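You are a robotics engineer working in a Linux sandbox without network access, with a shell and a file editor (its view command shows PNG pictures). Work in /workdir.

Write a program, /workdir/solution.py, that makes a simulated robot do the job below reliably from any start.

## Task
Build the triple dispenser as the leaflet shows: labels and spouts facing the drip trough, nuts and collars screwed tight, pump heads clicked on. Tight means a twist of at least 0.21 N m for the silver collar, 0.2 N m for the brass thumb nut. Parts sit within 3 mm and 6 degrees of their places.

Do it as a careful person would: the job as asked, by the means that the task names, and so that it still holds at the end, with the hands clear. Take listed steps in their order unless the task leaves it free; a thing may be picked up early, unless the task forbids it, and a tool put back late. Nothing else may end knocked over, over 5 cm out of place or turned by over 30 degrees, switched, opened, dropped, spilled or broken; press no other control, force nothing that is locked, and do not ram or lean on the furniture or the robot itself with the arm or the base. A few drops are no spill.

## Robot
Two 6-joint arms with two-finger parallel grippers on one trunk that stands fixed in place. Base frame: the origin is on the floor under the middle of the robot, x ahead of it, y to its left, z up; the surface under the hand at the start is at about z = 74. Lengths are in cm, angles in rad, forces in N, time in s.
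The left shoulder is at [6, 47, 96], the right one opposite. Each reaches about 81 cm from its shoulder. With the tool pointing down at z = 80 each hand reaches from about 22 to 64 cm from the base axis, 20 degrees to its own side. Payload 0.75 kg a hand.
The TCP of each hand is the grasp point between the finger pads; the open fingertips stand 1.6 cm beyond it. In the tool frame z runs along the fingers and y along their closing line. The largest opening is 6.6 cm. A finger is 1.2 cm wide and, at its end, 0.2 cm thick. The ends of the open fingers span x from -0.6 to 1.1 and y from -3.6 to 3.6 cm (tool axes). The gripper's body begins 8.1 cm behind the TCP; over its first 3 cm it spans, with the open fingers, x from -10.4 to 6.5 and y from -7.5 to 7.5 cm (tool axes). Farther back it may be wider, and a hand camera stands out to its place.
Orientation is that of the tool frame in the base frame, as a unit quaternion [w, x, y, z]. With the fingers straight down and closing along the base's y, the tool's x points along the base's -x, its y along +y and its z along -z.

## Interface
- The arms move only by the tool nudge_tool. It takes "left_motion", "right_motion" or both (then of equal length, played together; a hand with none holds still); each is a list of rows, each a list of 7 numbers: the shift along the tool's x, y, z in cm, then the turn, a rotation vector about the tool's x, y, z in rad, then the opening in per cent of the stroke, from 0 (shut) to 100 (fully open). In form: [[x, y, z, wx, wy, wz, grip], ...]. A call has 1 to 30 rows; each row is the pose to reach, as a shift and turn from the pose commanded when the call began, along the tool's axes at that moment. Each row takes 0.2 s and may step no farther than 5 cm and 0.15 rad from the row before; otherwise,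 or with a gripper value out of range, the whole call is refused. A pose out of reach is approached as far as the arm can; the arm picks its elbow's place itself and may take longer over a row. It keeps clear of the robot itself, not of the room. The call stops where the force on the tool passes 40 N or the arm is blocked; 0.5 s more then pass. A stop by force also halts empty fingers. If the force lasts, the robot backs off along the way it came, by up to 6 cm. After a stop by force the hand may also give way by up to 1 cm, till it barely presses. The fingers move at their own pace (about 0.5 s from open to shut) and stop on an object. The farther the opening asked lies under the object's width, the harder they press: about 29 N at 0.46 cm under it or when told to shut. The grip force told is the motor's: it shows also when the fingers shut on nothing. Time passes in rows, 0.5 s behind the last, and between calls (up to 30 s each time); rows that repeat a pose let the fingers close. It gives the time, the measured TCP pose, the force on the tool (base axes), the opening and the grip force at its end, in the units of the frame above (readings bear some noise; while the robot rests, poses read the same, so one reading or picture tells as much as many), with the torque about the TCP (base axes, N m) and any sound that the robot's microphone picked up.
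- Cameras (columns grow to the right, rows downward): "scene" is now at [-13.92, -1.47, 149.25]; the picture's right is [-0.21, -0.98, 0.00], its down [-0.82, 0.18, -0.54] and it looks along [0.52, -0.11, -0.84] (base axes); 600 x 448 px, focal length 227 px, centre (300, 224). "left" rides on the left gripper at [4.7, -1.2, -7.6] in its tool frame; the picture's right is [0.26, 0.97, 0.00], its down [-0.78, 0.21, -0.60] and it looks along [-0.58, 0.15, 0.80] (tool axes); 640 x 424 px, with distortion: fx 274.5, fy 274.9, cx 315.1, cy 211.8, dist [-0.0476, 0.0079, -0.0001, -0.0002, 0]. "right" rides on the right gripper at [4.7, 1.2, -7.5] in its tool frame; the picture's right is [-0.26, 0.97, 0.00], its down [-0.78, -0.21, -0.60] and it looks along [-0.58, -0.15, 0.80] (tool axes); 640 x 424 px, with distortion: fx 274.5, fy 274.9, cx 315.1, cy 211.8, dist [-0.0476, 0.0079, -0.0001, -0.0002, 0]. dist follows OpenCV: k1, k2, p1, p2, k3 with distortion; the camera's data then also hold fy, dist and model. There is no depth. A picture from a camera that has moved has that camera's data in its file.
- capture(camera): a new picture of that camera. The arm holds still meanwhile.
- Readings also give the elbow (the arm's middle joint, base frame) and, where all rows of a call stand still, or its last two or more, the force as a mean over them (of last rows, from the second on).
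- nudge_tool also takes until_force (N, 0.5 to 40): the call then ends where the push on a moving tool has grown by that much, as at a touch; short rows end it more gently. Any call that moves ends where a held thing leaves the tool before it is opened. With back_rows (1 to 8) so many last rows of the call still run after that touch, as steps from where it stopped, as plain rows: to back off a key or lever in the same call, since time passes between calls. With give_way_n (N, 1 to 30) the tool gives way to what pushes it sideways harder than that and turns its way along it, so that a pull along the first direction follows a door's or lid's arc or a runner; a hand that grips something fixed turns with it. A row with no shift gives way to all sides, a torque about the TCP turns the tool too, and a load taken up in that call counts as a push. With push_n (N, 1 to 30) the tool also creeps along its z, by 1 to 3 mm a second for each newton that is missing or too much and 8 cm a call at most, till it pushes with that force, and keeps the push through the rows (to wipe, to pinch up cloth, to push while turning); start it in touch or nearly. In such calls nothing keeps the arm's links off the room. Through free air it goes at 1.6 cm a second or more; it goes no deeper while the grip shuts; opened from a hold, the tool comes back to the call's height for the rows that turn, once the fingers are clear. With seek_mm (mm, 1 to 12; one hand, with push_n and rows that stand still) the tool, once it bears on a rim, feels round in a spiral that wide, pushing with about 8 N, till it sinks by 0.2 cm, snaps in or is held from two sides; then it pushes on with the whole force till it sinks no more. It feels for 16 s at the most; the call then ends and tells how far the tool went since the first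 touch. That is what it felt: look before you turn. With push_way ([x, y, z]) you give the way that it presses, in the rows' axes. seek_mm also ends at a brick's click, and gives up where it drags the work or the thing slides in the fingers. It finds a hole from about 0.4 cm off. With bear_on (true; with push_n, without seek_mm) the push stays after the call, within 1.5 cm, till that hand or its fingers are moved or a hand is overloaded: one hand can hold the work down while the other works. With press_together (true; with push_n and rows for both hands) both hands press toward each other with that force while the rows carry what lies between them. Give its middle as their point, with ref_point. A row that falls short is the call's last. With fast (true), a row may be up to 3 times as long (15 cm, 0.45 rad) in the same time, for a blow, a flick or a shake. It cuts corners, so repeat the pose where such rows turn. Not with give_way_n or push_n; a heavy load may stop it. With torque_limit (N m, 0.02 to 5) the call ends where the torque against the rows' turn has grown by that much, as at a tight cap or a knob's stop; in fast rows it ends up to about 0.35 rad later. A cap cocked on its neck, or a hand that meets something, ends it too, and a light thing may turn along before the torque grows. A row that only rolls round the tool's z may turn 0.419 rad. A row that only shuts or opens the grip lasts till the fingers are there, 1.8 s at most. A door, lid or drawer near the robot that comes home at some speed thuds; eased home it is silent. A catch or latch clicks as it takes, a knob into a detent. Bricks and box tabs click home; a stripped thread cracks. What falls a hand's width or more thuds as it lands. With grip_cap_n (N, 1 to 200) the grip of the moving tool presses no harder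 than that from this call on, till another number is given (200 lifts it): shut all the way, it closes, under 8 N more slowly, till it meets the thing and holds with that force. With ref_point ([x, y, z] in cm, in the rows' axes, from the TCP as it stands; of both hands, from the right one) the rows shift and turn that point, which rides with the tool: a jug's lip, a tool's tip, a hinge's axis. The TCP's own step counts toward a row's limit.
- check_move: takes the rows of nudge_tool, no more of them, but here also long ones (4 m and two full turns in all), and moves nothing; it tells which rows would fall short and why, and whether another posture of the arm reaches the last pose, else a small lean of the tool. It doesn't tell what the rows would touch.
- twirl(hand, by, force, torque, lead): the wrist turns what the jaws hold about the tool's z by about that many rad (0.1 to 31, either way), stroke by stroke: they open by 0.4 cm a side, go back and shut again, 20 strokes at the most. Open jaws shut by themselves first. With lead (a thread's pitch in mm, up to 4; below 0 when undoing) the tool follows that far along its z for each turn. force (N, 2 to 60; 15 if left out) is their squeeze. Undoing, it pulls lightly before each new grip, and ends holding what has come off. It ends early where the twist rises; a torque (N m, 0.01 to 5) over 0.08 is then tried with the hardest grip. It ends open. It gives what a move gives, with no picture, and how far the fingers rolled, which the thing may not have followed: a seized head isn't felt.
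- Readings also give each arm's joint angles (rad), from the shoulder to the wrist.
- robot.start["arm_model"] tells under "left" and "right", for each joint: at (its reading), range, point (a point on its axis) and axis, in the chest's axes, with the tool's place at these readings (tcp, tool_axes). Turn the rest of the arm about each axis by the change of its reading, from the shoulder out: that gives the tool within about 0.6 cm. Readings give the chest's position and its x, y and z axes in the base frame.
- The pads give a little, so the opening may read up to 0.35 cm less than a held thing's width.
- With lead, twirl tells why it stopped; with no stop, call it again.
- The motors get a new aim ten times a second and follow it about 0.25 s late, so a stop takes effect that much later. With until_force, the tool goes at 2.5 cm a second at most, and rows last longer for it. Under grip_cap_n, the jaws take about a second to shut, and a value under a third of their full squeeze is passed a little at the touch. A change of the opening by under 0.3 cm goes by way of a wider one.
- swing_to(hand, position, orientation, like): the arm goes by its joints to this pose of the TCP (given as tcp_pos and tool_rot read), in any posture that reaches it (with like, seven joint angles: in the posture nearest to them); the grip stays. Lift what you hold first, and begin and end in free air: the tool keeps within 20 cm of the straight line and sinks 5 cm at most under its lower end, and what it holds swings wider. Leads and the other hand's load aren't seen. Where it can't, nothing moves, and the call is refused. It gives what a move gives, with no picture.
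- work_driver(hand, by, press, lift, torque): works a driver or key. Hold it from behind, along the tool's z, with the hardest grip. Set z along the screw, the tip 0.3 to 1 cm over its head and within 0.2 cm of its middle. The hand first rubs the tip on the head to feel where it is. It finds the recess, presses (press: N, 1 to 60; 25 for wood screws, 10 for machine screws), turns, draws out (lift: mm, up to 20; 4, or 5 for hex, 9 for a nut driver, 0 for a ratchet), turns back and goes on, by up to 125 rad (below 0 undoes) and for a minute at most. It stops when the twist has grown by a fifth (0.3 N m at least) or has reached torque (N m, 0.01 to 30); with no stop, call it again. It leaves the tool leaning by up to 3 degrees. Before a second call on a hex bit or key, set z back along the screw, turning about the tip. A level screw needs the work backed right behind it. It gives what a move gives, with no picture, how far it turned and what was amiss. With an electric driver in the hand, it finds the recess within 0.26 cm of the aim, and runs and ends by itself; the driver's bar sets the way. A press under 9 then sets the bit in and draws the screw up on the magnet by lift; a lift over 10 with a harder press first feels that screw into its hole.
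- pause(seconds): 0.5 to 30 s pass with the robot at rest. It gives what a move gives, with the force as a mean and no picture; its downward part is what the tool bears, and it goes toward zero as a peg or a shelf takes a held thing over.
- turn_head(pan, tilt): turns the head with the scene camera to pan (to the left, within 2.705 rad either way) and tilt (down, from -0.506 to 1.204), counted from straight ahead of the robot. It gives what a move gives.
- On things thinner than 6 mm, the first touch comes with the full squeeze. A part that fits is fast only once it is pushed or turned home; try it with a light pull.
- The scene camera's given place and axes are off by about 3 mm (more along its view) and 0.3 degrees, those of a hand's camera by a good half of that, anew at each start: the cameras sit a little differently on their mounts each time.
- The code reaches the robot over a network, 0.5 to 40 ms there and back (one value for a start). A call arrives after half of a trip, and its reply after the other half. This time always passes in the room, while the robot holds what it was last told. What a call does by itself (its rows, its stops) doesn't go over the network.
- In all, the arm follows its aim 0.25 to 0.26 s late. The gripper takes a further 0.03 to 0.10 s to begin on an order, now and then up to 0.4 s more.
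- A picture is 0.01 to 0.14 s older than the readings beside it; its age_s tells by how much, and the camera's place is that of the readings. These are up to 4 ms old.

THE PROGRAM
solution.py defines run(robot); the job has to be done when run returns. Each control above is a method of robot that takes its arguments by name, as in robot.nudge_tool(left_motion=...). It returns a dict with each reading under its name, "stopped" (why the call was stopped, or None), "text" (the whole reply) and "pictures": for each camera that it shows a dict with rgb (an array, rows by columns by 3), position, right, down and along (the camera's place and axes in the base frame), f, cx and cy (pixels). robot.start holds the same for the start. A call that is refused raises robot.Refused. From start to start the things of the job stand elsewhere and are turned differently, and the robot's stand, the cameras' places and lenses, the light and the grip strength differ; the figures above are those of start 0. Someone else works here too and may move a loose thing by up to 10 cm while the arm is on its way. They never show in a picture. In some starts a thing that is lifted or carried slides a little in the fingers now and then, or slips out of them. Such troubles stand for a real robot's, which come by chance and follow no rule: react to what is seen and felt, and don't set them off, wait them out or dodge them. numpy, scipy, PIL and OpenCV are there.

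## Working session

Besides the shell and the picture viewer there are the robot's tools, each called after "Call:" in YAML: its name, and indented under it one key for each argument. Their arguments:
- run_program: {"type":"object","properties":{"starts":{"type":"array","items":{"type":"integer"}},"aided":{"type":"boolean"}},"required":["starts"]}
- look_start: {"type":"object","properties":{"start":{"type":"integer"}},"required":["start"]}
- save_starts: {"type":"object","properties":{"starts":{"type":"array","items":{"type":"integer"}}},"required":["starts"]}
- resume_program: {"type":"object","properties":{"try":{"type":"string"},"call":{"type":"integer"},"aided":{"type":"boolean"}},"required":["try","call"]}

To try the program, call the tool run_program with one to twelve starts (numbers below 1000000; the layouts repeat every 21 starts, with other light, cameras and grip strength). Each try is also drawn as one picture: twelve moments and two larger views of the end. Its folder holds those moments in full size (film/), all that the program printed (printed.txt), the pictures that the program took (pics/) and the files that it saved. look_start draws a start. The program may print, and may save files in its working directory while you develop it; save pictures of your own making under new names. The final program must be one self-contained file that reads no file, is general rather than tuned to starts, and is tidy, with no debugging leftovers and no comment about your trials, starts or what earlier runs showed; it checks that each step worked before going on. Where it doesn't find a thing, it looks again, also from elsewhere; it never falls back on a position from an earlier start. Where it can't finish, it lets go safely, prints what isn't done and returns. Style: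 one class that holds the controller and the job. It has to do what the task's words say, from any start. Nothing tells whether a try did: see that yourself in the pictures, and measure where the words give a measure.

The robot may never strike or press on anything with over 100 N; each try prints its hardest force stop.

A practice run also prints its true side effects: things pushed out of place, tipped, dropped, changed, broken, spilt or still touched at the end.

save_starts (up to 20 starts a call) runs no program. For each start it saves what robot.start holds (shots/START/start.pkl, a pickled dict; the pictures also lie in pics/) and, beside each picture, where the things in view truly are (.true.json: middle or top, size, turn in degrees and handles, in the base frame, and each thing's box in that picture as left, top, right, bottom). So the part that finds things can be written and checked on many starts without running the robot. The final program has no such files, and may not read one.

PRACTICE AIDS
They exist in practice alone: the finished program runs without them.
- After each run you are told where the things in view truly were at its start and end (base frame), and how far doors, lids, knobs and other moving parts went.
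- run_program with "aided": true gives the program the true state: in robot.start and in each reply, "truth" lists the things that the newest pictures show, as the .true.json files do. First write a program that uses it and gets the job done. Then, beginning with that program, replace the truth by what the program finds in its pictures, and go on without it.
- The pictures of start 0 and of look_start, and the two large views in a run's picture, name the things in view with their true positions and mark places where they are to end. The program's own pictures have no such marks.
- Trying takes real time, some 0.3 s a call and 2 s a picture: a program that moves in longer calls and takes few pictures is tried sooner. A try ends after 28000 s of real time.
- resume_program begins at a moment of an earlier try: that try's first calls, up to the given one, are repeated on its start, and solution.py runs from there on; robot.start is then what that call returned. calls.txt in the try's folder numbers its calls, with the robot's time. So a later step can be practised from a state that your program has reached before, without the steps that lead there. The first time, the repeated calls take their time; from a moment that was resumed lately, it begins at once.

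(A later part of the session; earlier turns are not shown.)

```bash
cd /workdir; cat src/j_see.py src/l_job.py
```

```text
    # -------------------------------------------------------------- looking

    @staticmethod
    def eyeing(hand, spot, distance, pitch, yaw):
        """The tool pose from which a hand's camera has a spot in the free part of its picture, and the camera's place."""
        eye = np.array([4.72, -1.24 * side_of(hand), -7.58])
        rot = pitched(0, 0, 0, pitch, yaw)[:3, :3]
        T = pose(spot - rot @ (eye + distance * np.array([-0.28, 0.08 * side_of(hand), 0.957])), rot)
        return T, apply(T, eye)

    def free_hands(self):
        return [hand for hand in HANDS if self.world.load(hand) is None]

    def viewpoint(self, spot, distance, normals=(UP,), part=None):
        """A hand and a tool pose whose camera has a free view of a spot, from the side of one of the normals."""
        options = []
        for hand in self.free_hands():
            for yaw in np.radians(np.arange(-180, 180, 20)):
                for pitch in np.radians(np.arange(-20, 41, 15)):
                    T, eye = self.eyeing(hand, spot, distance, pitch, yaw)
                    facing = max(normal @ (eye - spot) / distance for normal in normals)
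                    if facing > 0.3:
                        cost = 4 * (1 - facing) + strain(hand, T, 59.5)
                        options.append((cost, (cost, hand, T, eye)))

        def cost_of(option):
            cost, hand, T, eye = option
            line = spot + np.outer(np.linspace(0.12, 1, 25), eye - spot)
            hidden = Room(self.world, hand, [part]).distance(line, table=False).min() < 0.8
            return cost + 3 * hidden if np.min(Room(self.world, hand).clearance([T], OPEN)) > 2.5 else np.inf

        chosen = cheapest(options, cost_of)[1]
        return None if chosen is None else chosen[1:3]

    def watch(self, hand, spot, busy):
        """Sets a hand's camera on a spot from the side, clear of the other hand at its pose busy."""
        room, self.watching = Room(self.world, hand, extra=[(SWEPT, busy)]), None
        options = [(0.12 * (distance - 30) + 3 * abs(pitch - 0.8) + 1.5 * abs(yaw - 1.05),
                    self.eyeing(hand, spot, distance, pitch, -side_of(hand) * yaw)[0])
                   for distance in (30, 34, 38, 43) for pitch in (0.8, 0.6, 0.4) for yaw in (1.05, 1.3, 0.8, 1.9)]
        now = self.world.tool(hand)
        options += [(cost - 0.8, now) for cost, T in options if norm(gap(now, T) * (1, 1, 1, 25, 25, 25)) < 7.5]
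        for _, T in sorted(options, key=lambda option: option[0]):
            if (T is now or strain(hand, T, 59.5) < 1.5) and np.min(room.clearance([T], OPEN)) > 2.9:
                if T is not now:
                    if self.route(hand, T)[0] > 0:
                        continue
                    self.grip[hand] = 100.0
                    self.travel(hand, T)
                self.watching = hand
                return

    def look_from(self, hand, T):
        self.grip[hand] = 100.0
        self.travel(hand, T)
        return self.capture(hand)

    def survey(self):
        """Finds the table and the rack, learns the errors of both arms, and gives views of the whole table."""
        world = self.world
        for hand in HANDS:
            self.anchor(hand)
            self.follow(hand, [parked(hand)], 3.6)
            world.learn_mount(self.robot.capture(camera=hand)["pictures"][hand], hand)
        self.take(self.robot.turn_head(pan=0.0, tilt=0.9))
        scene = self.capture("scene")
        world.table = table_outline(scene)
        for name, area in (("rack", WHOLE_TABLE), ("leaflet", (60, 92, -35, 35))):
            found = Search(world, [scene], area).find(KINDS[name])
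            if not found:
                raise Trouble(f"the {name} is not to be seen")
            world.add(KINDS[name], found[0][1])
        rack, views = world.parts[0], [scene]
        self.rack = rack
        world.observe(scene, world.parts)
        for hand in HANDS:
            side = side_of(hand)
            view = self.look_from(hand, pitched(world.place(rack)[0, 3] - 9, 15 * side, 103, 0.0, -0.26 * side))
            world.observe(view, [rack], world.register(view, [rack], 0.13))
            views += [view] + self.sweep(hand, world.parts)
        return views

    def sweep(self, hand, parts, shift=0.0):
        """Views from all over one hand's half of the table."""
        views, side = [], side_of(hand)
        for x, y, pitch in SWEEP:
            views.append(self.look_from(hand, pitched(x, (y + shift) * side, 103, pitch, -0.26 * side)))
            self.world.observe(views[-1], parts, self.world.register(views[-1], parts))
        return views

    def take_stock(self, views):
        """Adds the things that the views show and that are still missing; gives the names of those not found."""
        world = self.world
        for stock in STOCK:
            for view in views:
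                world.aim(view)
            search = Search(world, views)
            for name in stock:
                missing = stock[name] - len(world.named(name))
                rest = pose(1.4 * UP * (name == "bar"))
                for score, T in search.find(KINDS[name], missing, rest)[:missing] if missing else ():
                    if score < 1:
                        break
                    new = [world.add(KINDS[name], T)]
                    if name == "stand":
                        new += [world.add(KINDS["pump"], T @ pose((x, 0, STAND - FLANGE)), new[0], SEATED) for x in HOLES]
                    if name == "bar":
                        new.append(world.add(KINDS["rest"], T @ inv(rest)))
                    for part in new:
                        search.leave_out(part.shape, world.place(part))
            for view in views:
                world.observe(view, world.parts, world.register(view, world.parts) if stock is STOCK[0] else ())
        for view in views:
            world.read_labels(view)
        return [name for stock in STOCK for name in stock if len(world.named(name)) < stock[name]]

    def jolt(self, part, share=1.0):
        """Allows for a load's slide and swing between the pads, and for its spin where they hold it by something round."""
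        T = self.world.place(part) @ pose(part.grip.spot)
        self.world.loosen(part, share * np.array([0.08, 0.01, 0.14, 0.004, 0.04, 0.004]), pose(T[:3, 3], self.world.tool(part.parent)[:3, :3]))
        self.world.loosen(part, (0, 0, 0, 0, 0, share * 0.08 * (len(part.grip.ways) > 2)), T)

    def look(self, hand, part=None):
        """Fits what a hand's camera shows, loads included; tells whether a part is where it is thought to be."""
        world = self.world
        view = self.view = self.capture(hand)
        held = [thing for thing in world.parts if thing.parent in HANDS]
        family = [] if part is None else world.family(part)
        standing_parts = [thing for thing in world.parts if thing not in held + self.lost]
        hints = dict(world.register(view, standing_parts, 0.025))
        there = True
        if part is not None:
            T = hints.get(part, world.place(part))
            seems = T @ inv(world.place(part))
            edges = [outline(view, kin.shape, seems @ world.place(kin), world.blockers(view, kin)) for kin in family]
            score, at = slide(view, part.kind, T, 1.0, 0.12, [np.concatenate(column) for column in zip(*edges)])
            there = score > 0.35
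            for kin in family:
                hints[kin] = at @ inv(world.place(part)) @ world.place(kin)
        for thing in held:
            self.jolt(thing, 0.08)
            score, seems = world.probe(view, thing)
            if score > 0.3:
                hints[thing] = seems
        parts = [thing for thing in standing_parts + held if there or thing not in family]
        found = world.observe(view, parts, [hint for hint in hints.items() if hint[0] in parts])
        return there and (part is None or max(found.get(kin, (0,))[0] for kin in family) > 0.3)

    def check(self, hand, part):
        """Makes sure with a hand's camera that a part is where it is thought to be."""
        if not self.look(hand, part):
            self.lose(part)
            raise Trouble(f"the {part.name} is not where it should be")

    def views_of(self, part, spot, distances):
        """Views of a spot, the first from above and the next from the side; they are not fitted to a lost part."""
        world, views = self.world, []
        others = [thing for thing in world.parts if thing not in world.family(part)]
        for distance, normal in zip(distances, (UP, turn((0.5 * np.sign(spot[1]), 0, 0)) @ UP)):
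            where = self.viewpoint(spot, distance, [normal], part)
            if where is not None:
                views.append(self.look_from(*where))
                world.observe(views[-1], others, world.register(views[-1], others, 0.025))
        return views

    def sightings(self, part, views, spot=None, reach=0.0):
        """Likely (score, pose) of a lost part around a spot or anywhere, best first."""
        area = WHOLE_TABLE if spot is None else (spot[0] - reach, spot[0] + reach, spot[1] - reach, spot[1] + reach)
        search = Search(self.world, views, area, self.world.family(part))
        rests = [pose(), pose(1.4 * UP)] if part.name == "bar" else [pose()]
        return sorted((entry for rest in rests for entry in search.find(part.kind, 1, rest)), key=lambda entry: -entry[0])

    def seek(self, part):
        """Finds a lost part again: where it should be, then nearby, then all over the table."""
        world, spot = self.world, apply(self.world.place(part), (0, 0, 1))
        others, size = [thing for thing in world.parts if thing not in world.family(part)], part.kind.length
        views = self.views_of(part, spot, (34, 28))
        score, T = Search(world, views, without=world.family(part)).confirm(part.kind, world.place(part), 0.12)
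        if score > 0.55:
            return self.regain(part, T, part.parent, views)
        for hand in [None] + sorted(self.free_hands(), key=lambda hand: -side_of(hand) * spot[1]):
            if hand is not None:
                views += self.sweep(hand, others)
            for score, T in self.sightings(part, views, None if hand else spot, 13 + size)[:2]:
                closer = self.views_of(part, T[:3, 3], (20 + size,)) if 0.25 < score < 1 else []
                if closer:
                    score, T = max([(0, T)] + self.sightings(part, closer, T[:3, 3], 5 + size), key=lambda entry: entry[0])
                if score > (0.7 if closer else 1):
                    return self.regain(part, T, None, views + closer)
        raise Trouble(f"the {part.name} is not to be found")

    def regain(self, part, T, parent, views):
        world = self.world
        world.put(part, T, parent)
        self.lost.remove(part)
        world.observe(views[-1], [thing for thing in world.parts if thing not in self.lost])
        if parent is None:
            part.faces[:] = 0
            for view in views:
                world.read_labels(view)

    def label_known(self, bottle):
        """Looks at a bottle's sides till the label's is known, and makes that side its front."""
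        world = self.world
        for looks in range(3):
            first, second = np.sort(bottle.faces)[:1:-1]
            if (first > 0.4 and first > second + 0.4) or (first > -0.2 and second < -0.3):
                side = int(bottle.faces.argmax())
                bottle.local, bottle.faces = spins(bottle.local, 4)[side], np.array([3.0, -1, -1, -1])
                return True
            T = world.place(bottle)
            normals = [-side[:3, 1] for side, seen in zip(spins(T, 4), bottle.faces) if seen > min(-0.3, second - 0.01)]
            where = self.viewpoint(apply(T, (0, 0, 4.5)), 22 + 4 * looks, normals, bottle)
            if where is None or looks == 2:
                return False
            self.grip[where[0]] = 100.0
            self.travel(*where)
            self.check(where[0], bottle)
            world.read_labels(self.view)

    # -------------------------------------------------------------- the job

    def persist(self, action, *args):
        """Tries an action anew after each trouble."""
        for left in range(5, -1, -1):
            try:
                while self.lost:
                    self.seek(self.lost[0])
                return action(*args)
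            except Trouble as trouble:
                self.recover(trouble)
                if not left:
                    raise

    def recover(self, trouble):
        """Takes the hands away from what they were at."""
        for hand in HANDS:
            if self.world.load(hand) is None and self.grip[hand] == 0:
                self.set_grip(hand, self.world.readings[hand].width + 1.0)
            if hand != self.watching and self.world.tool(hand)[2, 3] < TABLE + 22:
                self.rise(hand, HOVER)

    def rack_home(self):
        """Where the rack has to stand for the arms to reach all its seats from straight above."""
        yaw = np.copysign(np.pi / 2, yaw_of(self.world.place(self.rack)))
        for x in np.arange(35, 41, 0.5):
            home = standing(x, np.sqrt(55.3 ** 2 - (x - 6) ** 2) - 54, yaw) @ pose((0, -ROW, 0))
            if self.world.from_edge(apply(home, self.rack.shape.skin)[:, :2]).min() > 2.5:
                break
        return home

    def in_the_way(self, thing, lane, margin):
        """The things on the table that a thing would come near on a lane."""
        world = self.world
        room = Room(world, None, world.parts, [(thing.shape, T) for T in lane[1:]])
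        return [part for part in world.parts if part is not thing and part.parent is None
                and room.distance(apply(world.place(part), part.shape.skin), table=False).min() < margin]

    def shove(self, thing, home, margin=1.5):
        """Clears a lane and slides a big thing along it."""
        drags = 0
        for _ in range(14):
            T = self.world.place(thing)
            way = gap(T, home)
            if norm(way[:2]) < 1.3 + 0.4 * drags and abs(way[5]) < 0.12 + 0.03 * drags:
                return
            lane = [stepped(T, way * share) for share in np.linspace(0, 1, 7)]
            blocking = [part for part in self.in_the_way(thing, lane, margin) if part.name not in FURNITURE + ("bar",)]
            if blocking:
                part = max(blocking, key=lambda part: part.shape.box[1][2])
                self.put_by(part, ["right"] if part.name in ("collar", "head") else HANDS, [(thing.shape, at) for at in lane])
            else:
                self.drag(thing, lane)
                drags += 1
        raise Trouble(f"the {thing.name} does not get to its place")

    def uncover(self, part):
        """Slides the pumps' stand aside if it keeps the hands from a part, and draws a far bar nearer on its rest."""
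        world = self.world
        stand, rest = world.named("stand")[0], world.named("rest")[0]
        if norm(gap(stand.local, world.place(part))[:2]) < 22:
            for radius, bearable in ((3.6, 6), (8.5, 19)):
                self.ease(part, stand, [shifted(self.stand_at, radius * way[:3, 0]) for way in spins(pose(), 12)], bearable)
        if part.name == "bar" and norm(gap(world.place(rest), world.place(part))[:2]) < 1.5:
            self.ease(part, part, [shifted(world.place(part) @ pose((by, 0, 0)), (-1.5, 0, 0)) for by in (-4, 4)], 5)

    def ease(self, part, thing, poses, bearable):
        """If a part is hard to pick up, slides a thing to the pose that helps most."""
        def effort(T):
            local, thing.local = thing.local, T
            cost = best_hold(holds_of(part.kind), [self.source(part)])[0]
            thing.local = local
            return min(cost, 20)

        if effort(thing.local) > bearable:
            options = [(effort(thing.local) - 1.5, None)]
            for T in poses:
                blocking = [near for near in self.in_the_way(thing, [T, T], 0.6) if near.name != "rest" or thing is not part]
                if not any(near is part or near.name in FURNITURE for near in blocking):
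                    options.append((effort(T) + len(blocking), T))
            T = min(options, key=lambda option: option[0])[1]
            if T is not None:
                self.shove(thing, T, 0.6)

    def drag(self, thing, lane):
        """Slides a thing along a lane, as far as one hand can."""
        world, source = self.world, self.source(thing)
        for count in (7, 4, 2):
            hold = best_hold(holds_of(thing.kind, SLIDING), [source] + [Station(world, thing, [T], picking=True) for T in lane[1:count]])[1]
            if hold is not None:
                break
        else:
            raise Trouble(f"the {thing.name} is out of reach")
        self.grasp(thing, hold, source, False)
        hand, tools = hold.hand, [shifted(T, 0.2 * UP) @ inv(thing.local) for T in lane[1:count]]
        self.follow(hand, tools, 0.5, False, until_force=30)
        for _ in range(2):
            miss = gap(world.tool(hand), tools[-1]) * (1, 1, 0, 0, 0, 1)
            if norm(miss[:2]) > 0.7 or abs(miss[5]) > 0.06:
                beyond = miss * min(0.7, 1.2 / norm(miss[:2]))
                self.follow(hand, [stepped(tools[-1], beyond)], 0.4, False, until_force=30)
        now = world.place(thing)
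        self.release(thing, standing(*now[:2, 3], yaw_of(now), lane[0][2, 3]))
        self.rise(hand)
        self.grip[hand] = 100.0
        self.rise(hand, 7.0)
        world.loosen(thing, (0.5, 0.5, 0, 0, 0, 0.1))
        self.check(hand, thing)

    def fit(self, part, seat):
        part.seat = seat
        if part.parent is not seat.parent:
            self.snapped = False
            if part.parent not in HANDS:
                self.fetch(part, seat)
            self.insert(part, seat)
        if seat.thread:
            self.screw(part, seat)
        if seat.clicks and not self.snapped:
            self.click(part, seat)
        part.fitted = True

    def fill(self, name, seats):
        """Fits the parts of a name into the seats, pairing them from right to left."""
        world = self.world
        parts = sorted(world.named(name), key=lambda part: world.place(part)[1, 3])
        for part, seat in zip(parts, sorted(seats, key=lambda seat: self.seat_of(seat)[1, 3])):
            self.persist(self.fit, part, seat)

    def find_parts(self):
        """Looks over the table, and again from elsewhere while parts are missing."""
        views = self.survey()
        for shift in (-5, 5, None):
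            missing = self.take_stock(views)
            if not missing:
                return
            if shift is not None:
                views = views[:1] + [view for hand in HANDS for view in self.sweep(hand, self.world.parts, shift)]
        raise Trouble("not found: " + ", ".join(missing))

    def assemble(self):
        world, rack = self.world, self.rack
        bottles, deck = [world.named(name)[0] for name in BOTTLES], PLATE + SLEEVE + BAR
        stand = world.named("stand")[0]
        self.stand_at = world.place(stand)
        self.persist(self.shove, rack, self.rack_home())
        self.fill("trough", [Seat(rack, (0, GUTTER, POCKET), [PLATE - POCKET])])
        self.fill("grid", [Seat(world.named("trough")[0], (0, 0, 0.28), [2.27])])
        pockets = [Seat(rack, (k * PITCH, ROW, POCKET), [PLATE - POCKET]) for k in (-1, 0, 1)]
        for name, seat in sorted(zip(BOTTLES, pockets), key=lambda pair: self.seat_of(pair[1])[1, 3]):
            self.fill(name, [seat])
        self.fill("sleeve", [Seat(rack, (x, ROW, PLATE), [ROD_TOP - PLATE]) for x in (-ROD, ROD)])
        self.fill("bar", [Seat(rack, (0, ROW, deck - BAR), [POCKET + BOTTLE - deck + BAR, ROD_TOP - deck + BAR])])
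        self.fill("nut", [Seat(rack, (x, ROW, deck), [ROD_TOP - deck], 0.78, 0.125) for x in (-ROD, ROD)])
        self.fill("pump", [Seat(bottle, (0, 0, BOTTLE - FLANGE), [FLANGE, 2.55]) for bottle in bottles])
        self.fill("collar", [Seat(bottle, (0, 0, 11.2), [4.75, 3.1, 1.55], 0.85, 0.4) for bottle in bottles])
        self.fill("head", [Seat(bottle, (0, 0, 14.95), [1.0], clicks=True) for bottle in bottles])
        if norm(gap(self.stand_at, world.place(stand))[:2]) > 4.2:
            self.persist(self.shove, stand, self.stand_at, 0.6)

    def put_down(self, part):
        """Puts a load where it is safe: a pump back into its stand, anything else on a free spot nearby."""
        world, stand = self.world, self.world.named("stand")[0]
        if part.name == "pump":
            taken = [pump.local[0, 3] for pump in world.family(stand)[1:]]
            x = max(HOLES, key=lambda x: min((abs(x - at) for at in taken), default=0))
            self.insert(part, Seat(stand, (x, 0, STAND - FLANGE), [FLANGE]))
        else:
            spots = sorted(free_spots(world, part), key=lambda spot: norm(gap(world.place(part), spot[0])[:2]) - 3 * min(spot[1], 4))
            self.set_down(part, [T for spot, _ in spots[:12] for T in spins(spot, 2 if part.kind.alike == 2 else 12)])

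    def empty(self, hand):
        """Puts a hand's load down, at the worst straight under the hand."""
        part = self.world.load(hand)
        if part is not None:
            with suppress(Trouble):
                self.put_down(part)
        if self.world.load(hand) is not None:
            now = self.world.tool(hand)
            self.sink(hand, [shifted(now, UP * (TABLE - self.world.place(part)[2, 3] - 0.5))], 0.4)
            self.release(part, self.world.place(part))
            self.rise(hand)

    def work(self):
        """Does the job, clears the hands and tells what is not done."""
        try:
            self.find_parts()
            self.assemble()
        except (Trouble, self.robot.Refused) as trouble:
            print(f"Giving up: {trouble}.")
        for action in (self.empty, self.park):
            for hand in HANDS:
                with suppress(Trouble, self.robot.Refused):
                    action(hand)
        left = {name: count - sum(part.fitted for part in self.world.named(name)) for name, count in NEEDED.items()}
        undone = [f"{count} x {name}" for name, count in left.items() if count]
        print("Not fitted: " + ", ".join(undone) if undone else "The dispenser is built.")
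```

```bash
cd /workdir; cat src/k_hand.py; cat exp/dev.py
```

```text
    # -------------------------------------------------------------- picking up and setting down

    def source(self, part):
        """The station at which a part lies."""
        T = self.world.place(part)
        return Station(self.world, part, spins(T, 1 if part.kind.alike else 24), 11.0 if part.name == "pump" else HOVER, True)

    def grasp(self, part, hold, source, lift=True):
        """Shuts a hand on a part, and lifts it."""
        world, hand, grip = self.world, hold.hand, hold.grip
        planned = world.place(part)
        tool = inv(planned) @ source.best(hold)[1] @ hold.tool
        self.grip[hand] = 100 * grip.opening / OPEN
        self.travel(hand, shifted(planned @ tool, UP * HOVER))
        world.loosen(part, (0.15, 0.15, 0, 0, 0, 0.02) if part.parent is None else SEATED)
        for heights in ((HOVER - 0.7, 0.55), ()):
            self.check(hand, part)
            if norm(gap(planned, world.place(part))[:3]) > 1.5:
                raise Trouble(f"the {part.name} stands elsewhere")
            goal = world.place(part) @ tool
            goal = shifted(goal, UP * max(TABLE - 0.05 - apply(goal, np.vstack(finger_hulls(grip.opening)))[:, 2].min(), 0))
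            if heights:
                self.sink(hand, [shifted(goal, UP * height) for height in heights], 0.5)
        self.settle(hand, goal, apply(inv(tool), grip.spot), 0.08)
        if world.tool(hand)[2, 3] - goal[2, 3] > grip.spot[2] - grip.floor - 0.15:
            raise Trouble(f"the fingers do not get around the {part.name}")
        if abs(self.set_grip(hand, 0) - grip.width + 0.05) > 0.45:
            self.set_grip(hand, grip.opening)
            raise Trouble(f"the {part.name} was not caught")
        T, tool = world.place(part), world.tool(hand)
        if lift:
            T = stepped(T, np.r_[0, 0, 0, gap(T @ hold.lifted, T @ hold.tool)[3:]], apply(T, grip.spot))
        world.put(part, shifted(T, -tool[:3, 1] * apply(inv(tool) @ T, grip.spot)[1]), hand, np.zeros(6))
        world.loosen(part, (0.08, 0.03, 0.05, 0.015, 0.02, 0.02), tool)
        part.grip = grip
        if lift:
            self.rise(hand, source.rise)

    def goal_for(self, part, T, height=0.0):
        """The tool's pose that holds its load at a height over T, turned as little as the load's shape allows."""
        now = self.world.place(part)
        spin = wrap(yaw_of(inv(T) @ now), 2 * np.pi / part.kind.alike if part.kind.alike else 1e-9)
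        T = T @ pose(rot=turn((0, 0, yaw_of(inv(T) @ now) - spin)))
        return shifted(T, UP * height) @ inv(part.local)

    def handiest(self, part, poses, height):
        """The one of the poses to which the load is best brought from a height over it."""
        hold = Hold(part.parent, part.grip, inv(part.local), inv(part.local))
        T = Station(self.world, part, poses, height).best(hold)[1]
        return min(poses, key=lambda T: strain(hold.hand, shifted(T @ hold.tool, UP * height), 60.4)) if T is None else T

    def release(self, part, T, parent=None):
        """Opens the hand on a part that now stands at T."""
        hand = part.parent
        self.relax(hand)
        self.world.put(part, T, parent, STANDING if parent is None else SEATED)
        self.set_grip(hand, part.grip.loose)

    def set_down(self, part, poses):
        hand, T = part.parent, self.handiest(part, poses, 1.8)
        self.travel(hand, shifted(T, 1.8 * UP) @ inv(part.local))
        self.look(hand)
        for height in (-0.25, -0.7):
            if self.lower(part, T, height):
                break
        now = self.world.place(part)
        self.release(part, standing(*now[:2, 3], yaw_of(now)))
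        self.rise(hand)

    def put_by(self, part, hands=HANDS, keep_out=(), target=None):
        """Moves a part to a free spot on the table from which one of the hands takes it easily, to a target if that is known."""
        world, source, holds = self.world, self.source(part), holds_of(part.kind)
        spots = free_spots(world, part, keep_out)
        grips = np.array([T[:3, 3] for T, _ in spots]).reshape(-1, 3) + UP * (part.kind.grips[0].spot[2] + HOVER)
        first = np.min([np.maximum(reach_cost(hand, grips), best_hold([hold for hold in holds if hold.hand == hand], [source])[0])
                        for hand in HANDS], 0)
        later = np.min([reach_cost(hand, grips) for hand in hands], 0)
        own = 0.015 * np.linalg.norm(grips - world.place(part)[:3, 3], axis=1) + [0.12 * max(4.5 - left, 0) ** 2 for _, left in spots]
        onward, plans = [hold for hold in holds_of(part.kind, FITTING) if hold.hand in hands], {}

        def cost_of(k):
            station = Station(world, part, spins(spots[k][0], 2 if part.kind.alike == 2 else 24))
            cost, hold = best_hold(holds, [source, station])
            if hold is None:
                return np.inf
            plans[k] = hold, station
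            again = Station(world, part, spins(station.best(hold)[1], 1 if part.kind.alike else 24), picking=True)
            return 0.5 * cost + own[k] + best_hold(onward, [again] + [target] * (target is not None), 12)[0]

        bounds = 0.5 * first + later + own + 0.6
        order = np.argsort(bounds)
        chosen = cheapest([(bounds[k], k) for k in np.r_[order[:30], order[30:1500:21]]], cost_of)[1]
        if chosen is None:
            raise Trouble(f"there is no way to move the {part.name}")
        hold, station = plans[chosen]
        self.grasp(part, hold, source)
        self.set_down(part, station.poses)

    # -------------------------------------------------------------- fitting

    def seat_of(self, seat):
        return self.world.place(seat.parent) @ seat.local

    def nearest_hand(self, seat):
        return min(HANDS, key=lambda hand: norm(self.seat_of(seat)[:2, 3] - SHOULDER[hand][:2]) - 5 * (hand == "right"))

    def height(self, part, seat):
        return self.world.place(part)[2, 3] - self.seat_of(seat)[2, 3]

    def lower(self, part, T, height, speed=0.2):
        """Lowers the load to a height over the pose T; tells whether it came to bear on something."""
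        levels = np.linspace(self.world.place(part)[2, 3] - T[2, 3], height, 5)[1:]
        touched = self.sink(part.parent, [self.goal_for(part, T, level) for level in levels], speed, learn=False)
        self.jolt(part, 1.0 if touched else 0.4)
        return touched

    def witness(self, hand):
        """The other hand's camera looks at what a hand is doing on the rack."""
        if self.watching == other(hand):
            self.world.loosen(self.rack, (0.05, 0.05, 0, 0, 0, 0.003))
            self.check(other(hand), self.rack)

    def align(self, part, seat, height):
        """Holds the load exactly over its seat, by what both cameras show of the two."""
        hand = part.parent
        for again in range(3):
            if again < 2:
                self.witness(hand)
            self.look(hand)
            goal = self.goal_for(part, self.seat_of(seat), height)
            miss = gap(self.world.place(part), goal @ part.local)
            if norm(miss[:2]) < 0.07 and abs(miss[5]) < 0.008 and abs(miss[2]) < 0.3 and norm(miss[3:5]) < 0.03:
                break
            self.settle(hand, goal, part.local[:3, 3], 0.06)

    def wiggle(self, part, seat, radius, depth):
        """Lowers the load by a depth in small circles, so that it finds its way in."""
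        hand, targets = part.parent, []
        goal = self.goal_for(part, self.seat_of(seat), self.height(part, seat))
        twist = radius / max(part.kind.length, 4) * (part.kind.alike > 0)
        for k in range(1, 31):
            size, angle = min(0.3 + k / 25, 1, (30 - k) / 4), k * np.pi / 3.3
            step = size * np.r_[radius * np.cos(angle), radius * np.sin(angle), 0, 0, 0, twist * np.sin(0.62 * angle)]
            step[2] = -depth * min(k / 24, 1)
            targets.append(joints_for(hand, within_reach(hand, self.world.as_read(hand, stepped(goal, step)))))
        self.drive(hand, targets, False, until_force=30)
        self.world.loosen(self.rack, (0.1, 0.1, 0, 0, 0, 0.006))
        self.jolt(part)

    def passes(self, part, seat, level):
        """Lowers the load till it is under a level; false if it bears on something before."""
        if self.height(part, seat) > level + 2.2:
            if self.lower(part, self.seat_of(seat), self.height(part, seat) - 0.9):
                return False
            self.lower(part, self.seat_of(seat), level + 0.5, 0.5)
        for beyond in (0.35, 0.7):
            touched = self.lower(part, self.seat_of(seat), level - beyond)
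            if touched or self.height(part, seat) < level - 0.15:
                break
        return self.height(part, seat) < level

    def peck(self, part, seat, level):
        """Brings down a long load that has gone in with one end only, by moving it toward either end."""
        hand, home = part.parent, seat.local
        for along in (0.45, -0.45):
            self.rise(hand, 0.35, 0.4)
            seat.local = home @ pose((along, 0, 0))
            self.trim(hand, self.goal_for(part, self.seat_of(seat), self.height(part, seat)), part.local[:3, 3], 0.15)
            if self.passes(part, seat, level):
                return True
        return False

    def enter(self, part, seat, catch, level):
        """Gets the load past a height at which it may catch and on to a level, each try with a slightly different aim."""
        hand, is_long = part.parent, part.kind.length > 5
        for attempt, (x, y, twist) in enumerate(AIMS):
            size = 0.12 * (1 + 0.7 * (seat.failures % 2))
            seat.local = pose(seat.spot) @ standing(size * x, size * y, size * twist / part.kind.length * (part.kind.alike > 1 or part.name in BOTTLES), 0)
            self.align(part, seat, catch + 0.65)
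            if not self.lower(part, self.seat_of(seat), catch + 0.25):
                self.trim(hand, self.goal_for(part, self.seat_of(seat), self.height(part, seat)), part.local[:3, 3], 0.04)
            if is_long and attempt % 2:
                self.wiggle(part, seat, 0.2, 0.9)
            if self.passes(part, seat, level):
                break
            if part.name == "trough" and self.height(part, seat) < catch - 0.3 and self.peck(part, seat, level):
                break
            self.wiggle(part, seat, 0.25 + 0.15 * (attempt % 2), 0.4)
            if self.passes(part, seat, level):
                break
            self.rise(hand, max(catch + 0.8 - self.height(part, seat), 0.6) + 0.8 * is_long)
        else:
            seat.failures += 1
            raise Trouble(f"the {part.name} does not go in")
        seat.local = pose(seat.spot)

    def insert(self, part, seat):
        """Lowers the load into its seat and lets go of it there."""
        hand, over, seat.local = part.parent, seat.catches[0] + 1.2, pose(seat.spot)
        T = self.handiest(part, spins(self.seat_of(seat), part.kind.alike or 24), over)
        self.travel(hand, shifted(T, UP * over) @ inv(part.local))
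        self.watch(other(hand), T[:3, 3] + UP * seat.catches[0], T @ inv(part.local))
        for catch in seat.catches:
            if self.height(part, seat) > catch + 1.5:
                self.lower(part, self.seat_of(seat), catch + 0.9, 0.5)
            self.enter(part, seat, catch, seat.thread + 0.3 if catch == seat.catches[-1] else catch - 0.35)
        self.lower(part, self.seat_of(seat), seat.thread - 0.35)
        self.release(part, self.goal_for(part, self.seat_of(seat), seat.thread) @ part.local, seat.parent)
        self.rise(hand, seat.catches[0] + 0.5 if part.name == "collar" else HOVER)
        self.check(hand, part)

    def click(self, part, seat):
        """Presses on top of a part with the fingertips till it is heard to snap on."""
        hand = self.nearest_hand(seat)
        self.grip[hand] = 10.0
        self.travel(hand, self.around(hand, part, 0.0, HOVER))
        self.check(hand, part)
        self.settle(hand, self.around(hand, part, 0.0, 2.3), np.array([PAD, 0, TIP]))
        for depth in (0.5, 1.0, 1.6):
            if not self.snapped:
                self.sink(hand, [self.around(hand, part, 0.0, 1.7 - depth)], 0.2, 6 * depth, False)
        self.rise(hand)
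        if not self.snapped:
            raise Trouble(f"the {part.name} does not click")

    def fetch(self, part, seat):
        """Picks a part up in a way that suits its seat, by way of a handier spot if need be."""
        holds = holds_of(part.kind, FITTING)
        target = Station(self.world, part, spins(self.seat_of(seat), part.kind.alike or 24), seat.catches[0] + 1.2)
        costs = {hand: best_hold([hold for hold in holds if hold.hand == hand], [target])[0] for hand in HANDS}
        least = min(costs.values())
        if least == np.inf:
            raise Trouble(f"the place of the {part.name} is out of reach")
        for detour in (4.0, 6.0, np.inf):
            if part.name not in BOTTLES or self.label_known(part):
                source = self.source(part)
                cost, hold = best_hold(holds, [source, target], np.inf if part.name == "pump" else least + detour)
                if hold is not None and (cost < least + detour or part.name == "pump"):
                    return self.grasp(part, hold, source)
            if part.name != "pump":
                self.uncover(part)
                self.put_by(part, [hand for hand in HANDS if costs[hand] < least + 1.2], target=target)
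        raise Trouble(f"the {part.name} cannot be brought to its place")

    # -------------------------------------------------------------- screwing

    def around(self, hand, part, roll, above=0.0):
        """The upright tool pose, with the last joint at roll, whose pads flank a threaded part."""
        T = pose(self.world.place(part)[:3, 3] + UP * (TIP + 0.3 + above), DOWN)
        q = joints_for(hand, self.world.as_read(hand, T))
        return T @ pose(rot=turn((0, 0, roll - q[5]))) @ pose((-0.05, 0, 0))

    def stroke(self, hand, part, seat, by, force, pace, limit):
        """Grips a threaded part, turns it and lets go; tells whether the twist reached the limit."""
        world, grip = self.world, part.kind.grips[0]
        if abs(self.joints(hand)[5] + by) > ROLL + 0.1:
            self.roll(hand, -np.sign(by) * ROLL)
        world.loosen(self.rack, (0.15, 0.15, 0, 0, 0, 0.008))
        self.check(hand, self.rack)
        goal = self.around(hand, part, self.joints(hand)[5])
        self.settle(hand, goal, np.zeros(3))
        if world.tool(hand)[2, 3] - goal[2, 3] > 0.55:
            raise Trouble(f"the fingers do not get around the {part.name}")
        if abs(self.set_grip(hand, 0, force) - grip.width + 0.1) > 0.4:
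            raise Trouble(f"the {part.name} was not caught on its thread")
        if part.turned < 5 and by > 0:
            self.follow(hand, [shifted(world.tool(hand), -UP * (0.1 + seat.pitch / 2))], 0.4, False, until_force=30)
        start = self.joints(hand)[5]
        stopped = self.roll(hand, start + by, pace, torque_limit=limit)
        turned = self.joints(hand)[5] - start
        sunk = min(seat.pitch * turned / (2 * np.pi), max(self.height(part, seat), 0))
        part.turned, part.local = part.turned + turned, shifted(part.local, -UP * sunk)
        world.loosen(part, (0, 0, sunk / 3, 0, 0, 0))
        self.set_grip(hand, grip.width + 1.5)
        if hand in self.adrift:
            self.anchor(hand)
        self.trim(hand, self.around(hand, part, self.joints(hand)[5]), np.zeros(3), 0.35)
        return "torque" in stopped

    def screw(self, part, seat):
        """Runs a threaded part down, fast at first, and tightens it with the hardest grip."""
        hand = self.nearest_hand(seat)
        self.grip[hand] = 100 * (part.kind.grips[0].width + 1.5) / OPEN
        self.travel(hand, self.around(hand, part, -ROLL, HOVER))
        self.watch(other(hand), self.seat_of(seat)[:3, 3], self.around(hand, part, 0))
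        self.witness(hand)
        self.look(hand)
        self.sink(hand, [self.around(hand, part, -ROLL, above) for above in (HOVER - 0.7, 0)], 0.5)
        travel, tight = 2 * np.pi * seat.thread / seat.pitch, False
        for _ in range(int(travel / ROLL / 2) + 7):
            if part.turned < travel - 8.5:
                binds = self.stroke(hand, part, seat, 2 * ROLL, 200 if part.turned > 5 else 15, 0.41, 0.18)
            else:
                binds = self.stroke(hand, part, seat, 2 * ROLL, 200, 0.19, 0.18)
            if binds or part.turned > travel + 2:
                tight = any(self.stroke(hand, part, seat, 0.7, 200, 0.05, limit) for limit in TIGHT)
                if tight:
                    break
        self.rise(hand, HOVER + 2)
        self.witness(hand)
        self.look(hand)
        if not tight or self.height(part, seat) > 0.35:
            raise Trouble(f"the {part.name} does not get tight")
import resource,pickle,time,os,traceback,re
NAME={'dispenser rack':'rack','shampoo bottle':'shampoo','white pump':'pump','conditioner bottle':'conditioner','body wash bottle':'body wash','spacer sleeve':'sleeve','lock bar':'bar','drip trough':'trough','drip grid':'grid','silver collar':'collar','black pump head':'head','brass thumb nut':'nut'}
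cv2.setNumThreads(1)
def f1(v,n=1): return '['+' '.join(f'{x:.{n}f}' for x in np.ravel(v))+']'
class Spy:
    def __init__(s,robot,owner): s.r=robot;s.o=owner;s.start=robot.start;s.n=0;s.clock=0;s.truth=None;s.Refused=robot.Refused;s.seen=set()
    def __getattr__(s,k):
        f=getattr(s.r,k)
        def g(**a):
            s.n+=1;r=f(**a);s.clock=r.get('clock',s.clock);s.truth=r.get('truth',s.truth) if k=='capture' else s.truth;s.reply=r
            t=r.get('text','');h='left' if 'left_motion' in a else 'right'
            snd=[l for l in t.splitlines() if l.startswith('heard')]
            opt={x:y for x,y in a.items() if 'motion' not in x}
            if k=='nudge_tool' and (r.get('stopped') or snd or 'torque_limit' in a or 'seek_mm' in a):
                st=r.get('stopped') or '';key=re.sub(r'[\d.]+','',st)
                if key in s.seen: st=re.sub(r'stopped in row (\d+) \(\w+ hand\): (.{0,18}).*',r'r\1 \2',st)
                s.seen.add(key)
                s.o.say('     !',*[f'{x[:3]}={y}' for x,y in opt.items()],f"/{len(a[h+'_motion'])}",st,*snd,'F',f1(r[h+'_ft_force'],0),f"M{r[h+'_wrist_torque'][2]:.2f}")
            elif k!='nudge_tool' and (r.get('stopped') or snd): s.o.say('     !',k,r.get('stopped'),*snd)
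            for l in t.splitlines():
                key=re.sub(r'[\d.-]+','',l)[:40]
                if not l.startswith(('left_','right_','chest','head','clock','stopped in','heard')) and key not in s.seen and k!='capture': s.seen.add(key);s.o.say('  NEW',k,l[:200])
            if k=='twirl' or a.get('seek_mm'): s.o.say('  TEXT',[l for l in t.splitlines() if not l.startswith(('left_','right_','chest','head','clock'))])
            return r
        return g
class Dev(Builder):
    def __init__(s,robot):
        s.f=open('log.txt','w');s.plays=[];s.k=0;s.step='';s.short=[];s.shots=[]
        super().__init__(robot);s.robot=Spy(robot,s)
    def say(s,*a): print(f'{s.robot.clock:5.0f} c{s.robot.n}',*a,file=s.f,flush=True)
    def state(s):
        W=s.world;ix=lambda p:W.parts.index(p) if isinstance(p,Part) else p
        return dict(mean=W.mean,cov=W.cov,table=W.table,parts=[(p.name,p.slot,ix(p.parent),p.local,p.faces,p.fitted,p.grip and p.kind.grips.index(p.grip)) for p in W.parts],aim=s.aim,grip=s.grip,learned=s.learned,rd={h:vars(r) for h,r in W.readings.items()},n=s.robot.n,lost=[ix(p) for p in s.lost])
    def play(s,hand,aims,**o):
        a0,q0=s.aim[hand],s.joints(hand);r=super().play(hand,aims,**o);h=s.world.load(hand)
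        s.plays.append(dict(adrift=hand in s.adrift,h=hand,n=s.robot.n,t=s.robot.clock,a0=joints_for(hand,a0),q0=q0,aims=[joints_for(hand,T) for T in aims],q=s.joints(hand),stop=r['stopped'],load=h and h.name,step=s.step,f=s.world.readings[hand].force,o=o,fn=[x.name for x in traceback.extract_stack()[-8:-1]]));return r
    def mark(s,name):
        pickle.dump(s.plays,open('plays.pkl','wb'))
        pickle.dump(s.state(),open(f'state{s.robot.n}.pkl','wb'));s.say('==',name)
    def true_of(s,p):
        T=s.world.place(p);c=[]
        for t in s.robot.truth or []:
            if NAME.get(t['name'])==p.name:
                X=standing(*t['centre'][:2],np.radians(t['yaw']),t['foot_top_z'][0])@pose((0,1.7*(p.name=='head'),0));c.append((norm(gap(T,X)[:3]),X))
        c=[x for x in c if x[0]<4 or len(s.world.named(p.name))==1]
        return min(c,key=lambda a:a[0])[1] if c else None
    def err(s,p):
        X=s.true_of(p)
        if X is None: return '-'
        T=s.world.place(p);return f1((T-X)[:3,3],2)+(f'{np.degrees(wrap(yaw_of(T)-yaw_of(X),2*np.pi/p.kind.alike)):.0f}' if p.kind.alike else '')
    def capture(s,camera):
        r=s.robot.capture(camera=camera);s.k+=1;s.pic=r['pictures'][camera]
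        if os.path.exists('/workdir/KEEP'): pickle.dump(dict(h=camera,pic={**s.pic,'rgb':cv2.imencode('.png',s.pic['rgb'])[1]},truth=r.get('truth'),state=s.state()),open(f'shot{s.k}.pkl','wb'))
        s.listen(r);return s.world.view(s.pic,camera)
    def overlay(s,v,text):
        W=s.world;im=np.ascontiguousarray(v.rgb[...,::-1])
        for p in W.parts:
            px=outline(v,p.shape,W.place(p))[1]
            if len(px): px=outline(v,p.shape,W.place(p),W.blockers(v,p))[1]
            for x,y in px.round().astype(int): im[y,x]=(0,255,0) if p.parent in HANDS else (0,0,255)
        cv2.putText(im,f'{s.k} {text}',(4,418),0,.6,(0,255,255),2);cv2.imwrite(f'o{s.k:03}.jpg',im,[1,92])
    def look(s,hand,part=None):
        ok=super().look(hand,part);W=s.world;h=W.load(hand) or W.load(other(hand));p=h or part;seat=getattr(s,'seat',None)
        s.say(f'   #{s.k}',hand[0],'' if ok else 'NOT SEEN',p and p.name,p and s.err(p),*(['rack',s.err(s.rack)] if s.robot.truth else []),*([s.off(h,seat)] if h and seat else []),*([f'h {s.height(s.thing,seat):.2f}'] if s.step.startswith('screw') else []))
        s.overlay(s.view,f'{s.step}');return ok
    def grasp(s,part,hold,source,*a):
        s.seat=None;s.step='grasp '+part.name;s.say('grasp',part.name,hold.hand,hold.pitch,part.kind.grips.index(hold.grip),f'{hold.cost:.1f}',f1(s.world.place(part)[:3,3]));super().grasp(part,hold,source,*a);s.say('  in',f1(apply(part.local,part.grip.spot),2))
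    def set_grip(s,hand,w,*a):
        r=super().set_grip(hand,w,*a)
        if w==0: s.say('  width',r,s.robot.reply[hand+'_gripper_force'])
        return r
    def set_down(s,part,poses): s.step='down '+part.name;super().set_down(part,poses);s.say('down',part.name,f1(s.world.place(part)[:3,3]));s.short.append('>'+part.name[:2])
    def off(s,part,seat): T=s.world.place(part);g=gap(s.goal_for(part,s.seat_of(seat))@part.local,T);return f1(g[:3],2)+f1(np.degrees(g[3:]))
    def insert(s,part,seat): s.seat=seat;s.step='insert '+part.name;super().insert(part,seat)
    def screw(s,part,seat): s.seat=seat;s.thing=part;s.step='screw '+part.name;s.mark(s.step);super().screw(part,seat)
    def roll(s,hand,to,*a,**o):
        q=s.joints(hand)[5];T=s.world.tool(hand);r=super().roll(hand,to,*a,**o)
        if o: s.say(f'  rolled {s.joints(hand)[5]-q:.2f} sum {s.thing.turned+s.joints(hand)[5]-q:.1f} in',f1(apply(inv(T),s.world.place(s.thing)[:3,3]),2),'>',f1(apply(inv(s.world.tool(hand)),s.world.place(s.thing)[:3,3]),2),'w',s.world.readings[hand].width)
        return r
    def anchor(s,hand): super().anchor(hand);s.anchors=getattr(s,'anchors',0)+1
    def relax(s,hand): s.F=s.world.readings[hand].force;super().relax(hand)
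    def lower(s,part,T,height,*a,**o):
        r=super().lower(part,T,height,*a,**o);F=s.world.readings[part.parent].force;s.say(f'  lower {height:.2f}',s.off(part,s.seat) if s.seat else f'{s.world.place(part)[2,3]-T[2,3]:.2f}','F',f1(F,0),*(['TOUCH',f1(s.F,0)] if r else []));return r
    def wiggle(s,part,seat,*a): super().wiggle(part,seat,*a);s.say('  wiggle',*a,s.off(part,seat));s.short.append('~')
    def peck(s,part,seat,*a): r=super().peck(part,seat,*a);s.say('  peck',r);s.short.append('^');return r
    def click(s,part,seat): s.say('press',part.name);s.short.append('!');super().click(part,seat)
    def align(s,part,seat,*a): s.say('aim',f1(seat.local[:3,3]-seat.spot,2),f'{np.degrees(yaw_of(seat.local)):.1f}');super().align(part,seat,*a)
    def seek(s,part,*a): s.mark('seek '+part.name);s.short.append('seek:'+part.name);super().seek(part,*a);s.say('  found',f1(s.world.place(part)[:3,3]),s.err(part))
    def label_known(s,b): f=f1(b.faces);k=super().label_known(b);s.say('label',b.name,f,k);return k
    def watch(s,hand,*a): super().watch(hand,*a);s.watching or s.say('NO WITNESS')
    def recover(s,t): s.say('TROUBLE',t);s.short.append(f'<{t}>');super().recover(t)
    def fit(s,part,seat): s.mark('fit '+part.name);super().fit(part,seat);s.short.append(part.name[0])
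    def drag(s,p,lane): s.mark('drag to '+f1(lane[-1][:2,3]));super().drag(p,lane);s.say('dragged',f1(s.world.place(p)[:2,3]),f'{np.degrees(yaw_of(s.world.place(p))):.0f}');s.short.append('D')
    def assemble(s):
        s.mark('assemble');pickle.dump([(p.name,s.world.place(p),p.faces) for p in s.world.parts]+[('table',s.world.table,0)],open('world.pkl','wb'));super().assemble()
def guarded(b,f):
    t=time.time()
    try: f()
    except Trouble as e: b.short.append(f'FAIL {e}');b.say('FAIL',e)
    except Exception: b.short.append(traceback.format_exc()[-500:]);b.say(traceback.format_exc())
    b.mark('end');print(*b.short,f'| anchors {b.anchors} real {time.time()-t:.0f} cpu {time.process_time():.0f} MB {resource.getrusage(0).ru_maxrss//1024}')
def run(robot):
    b=Dev(robot);guarded(b,b.work)
```

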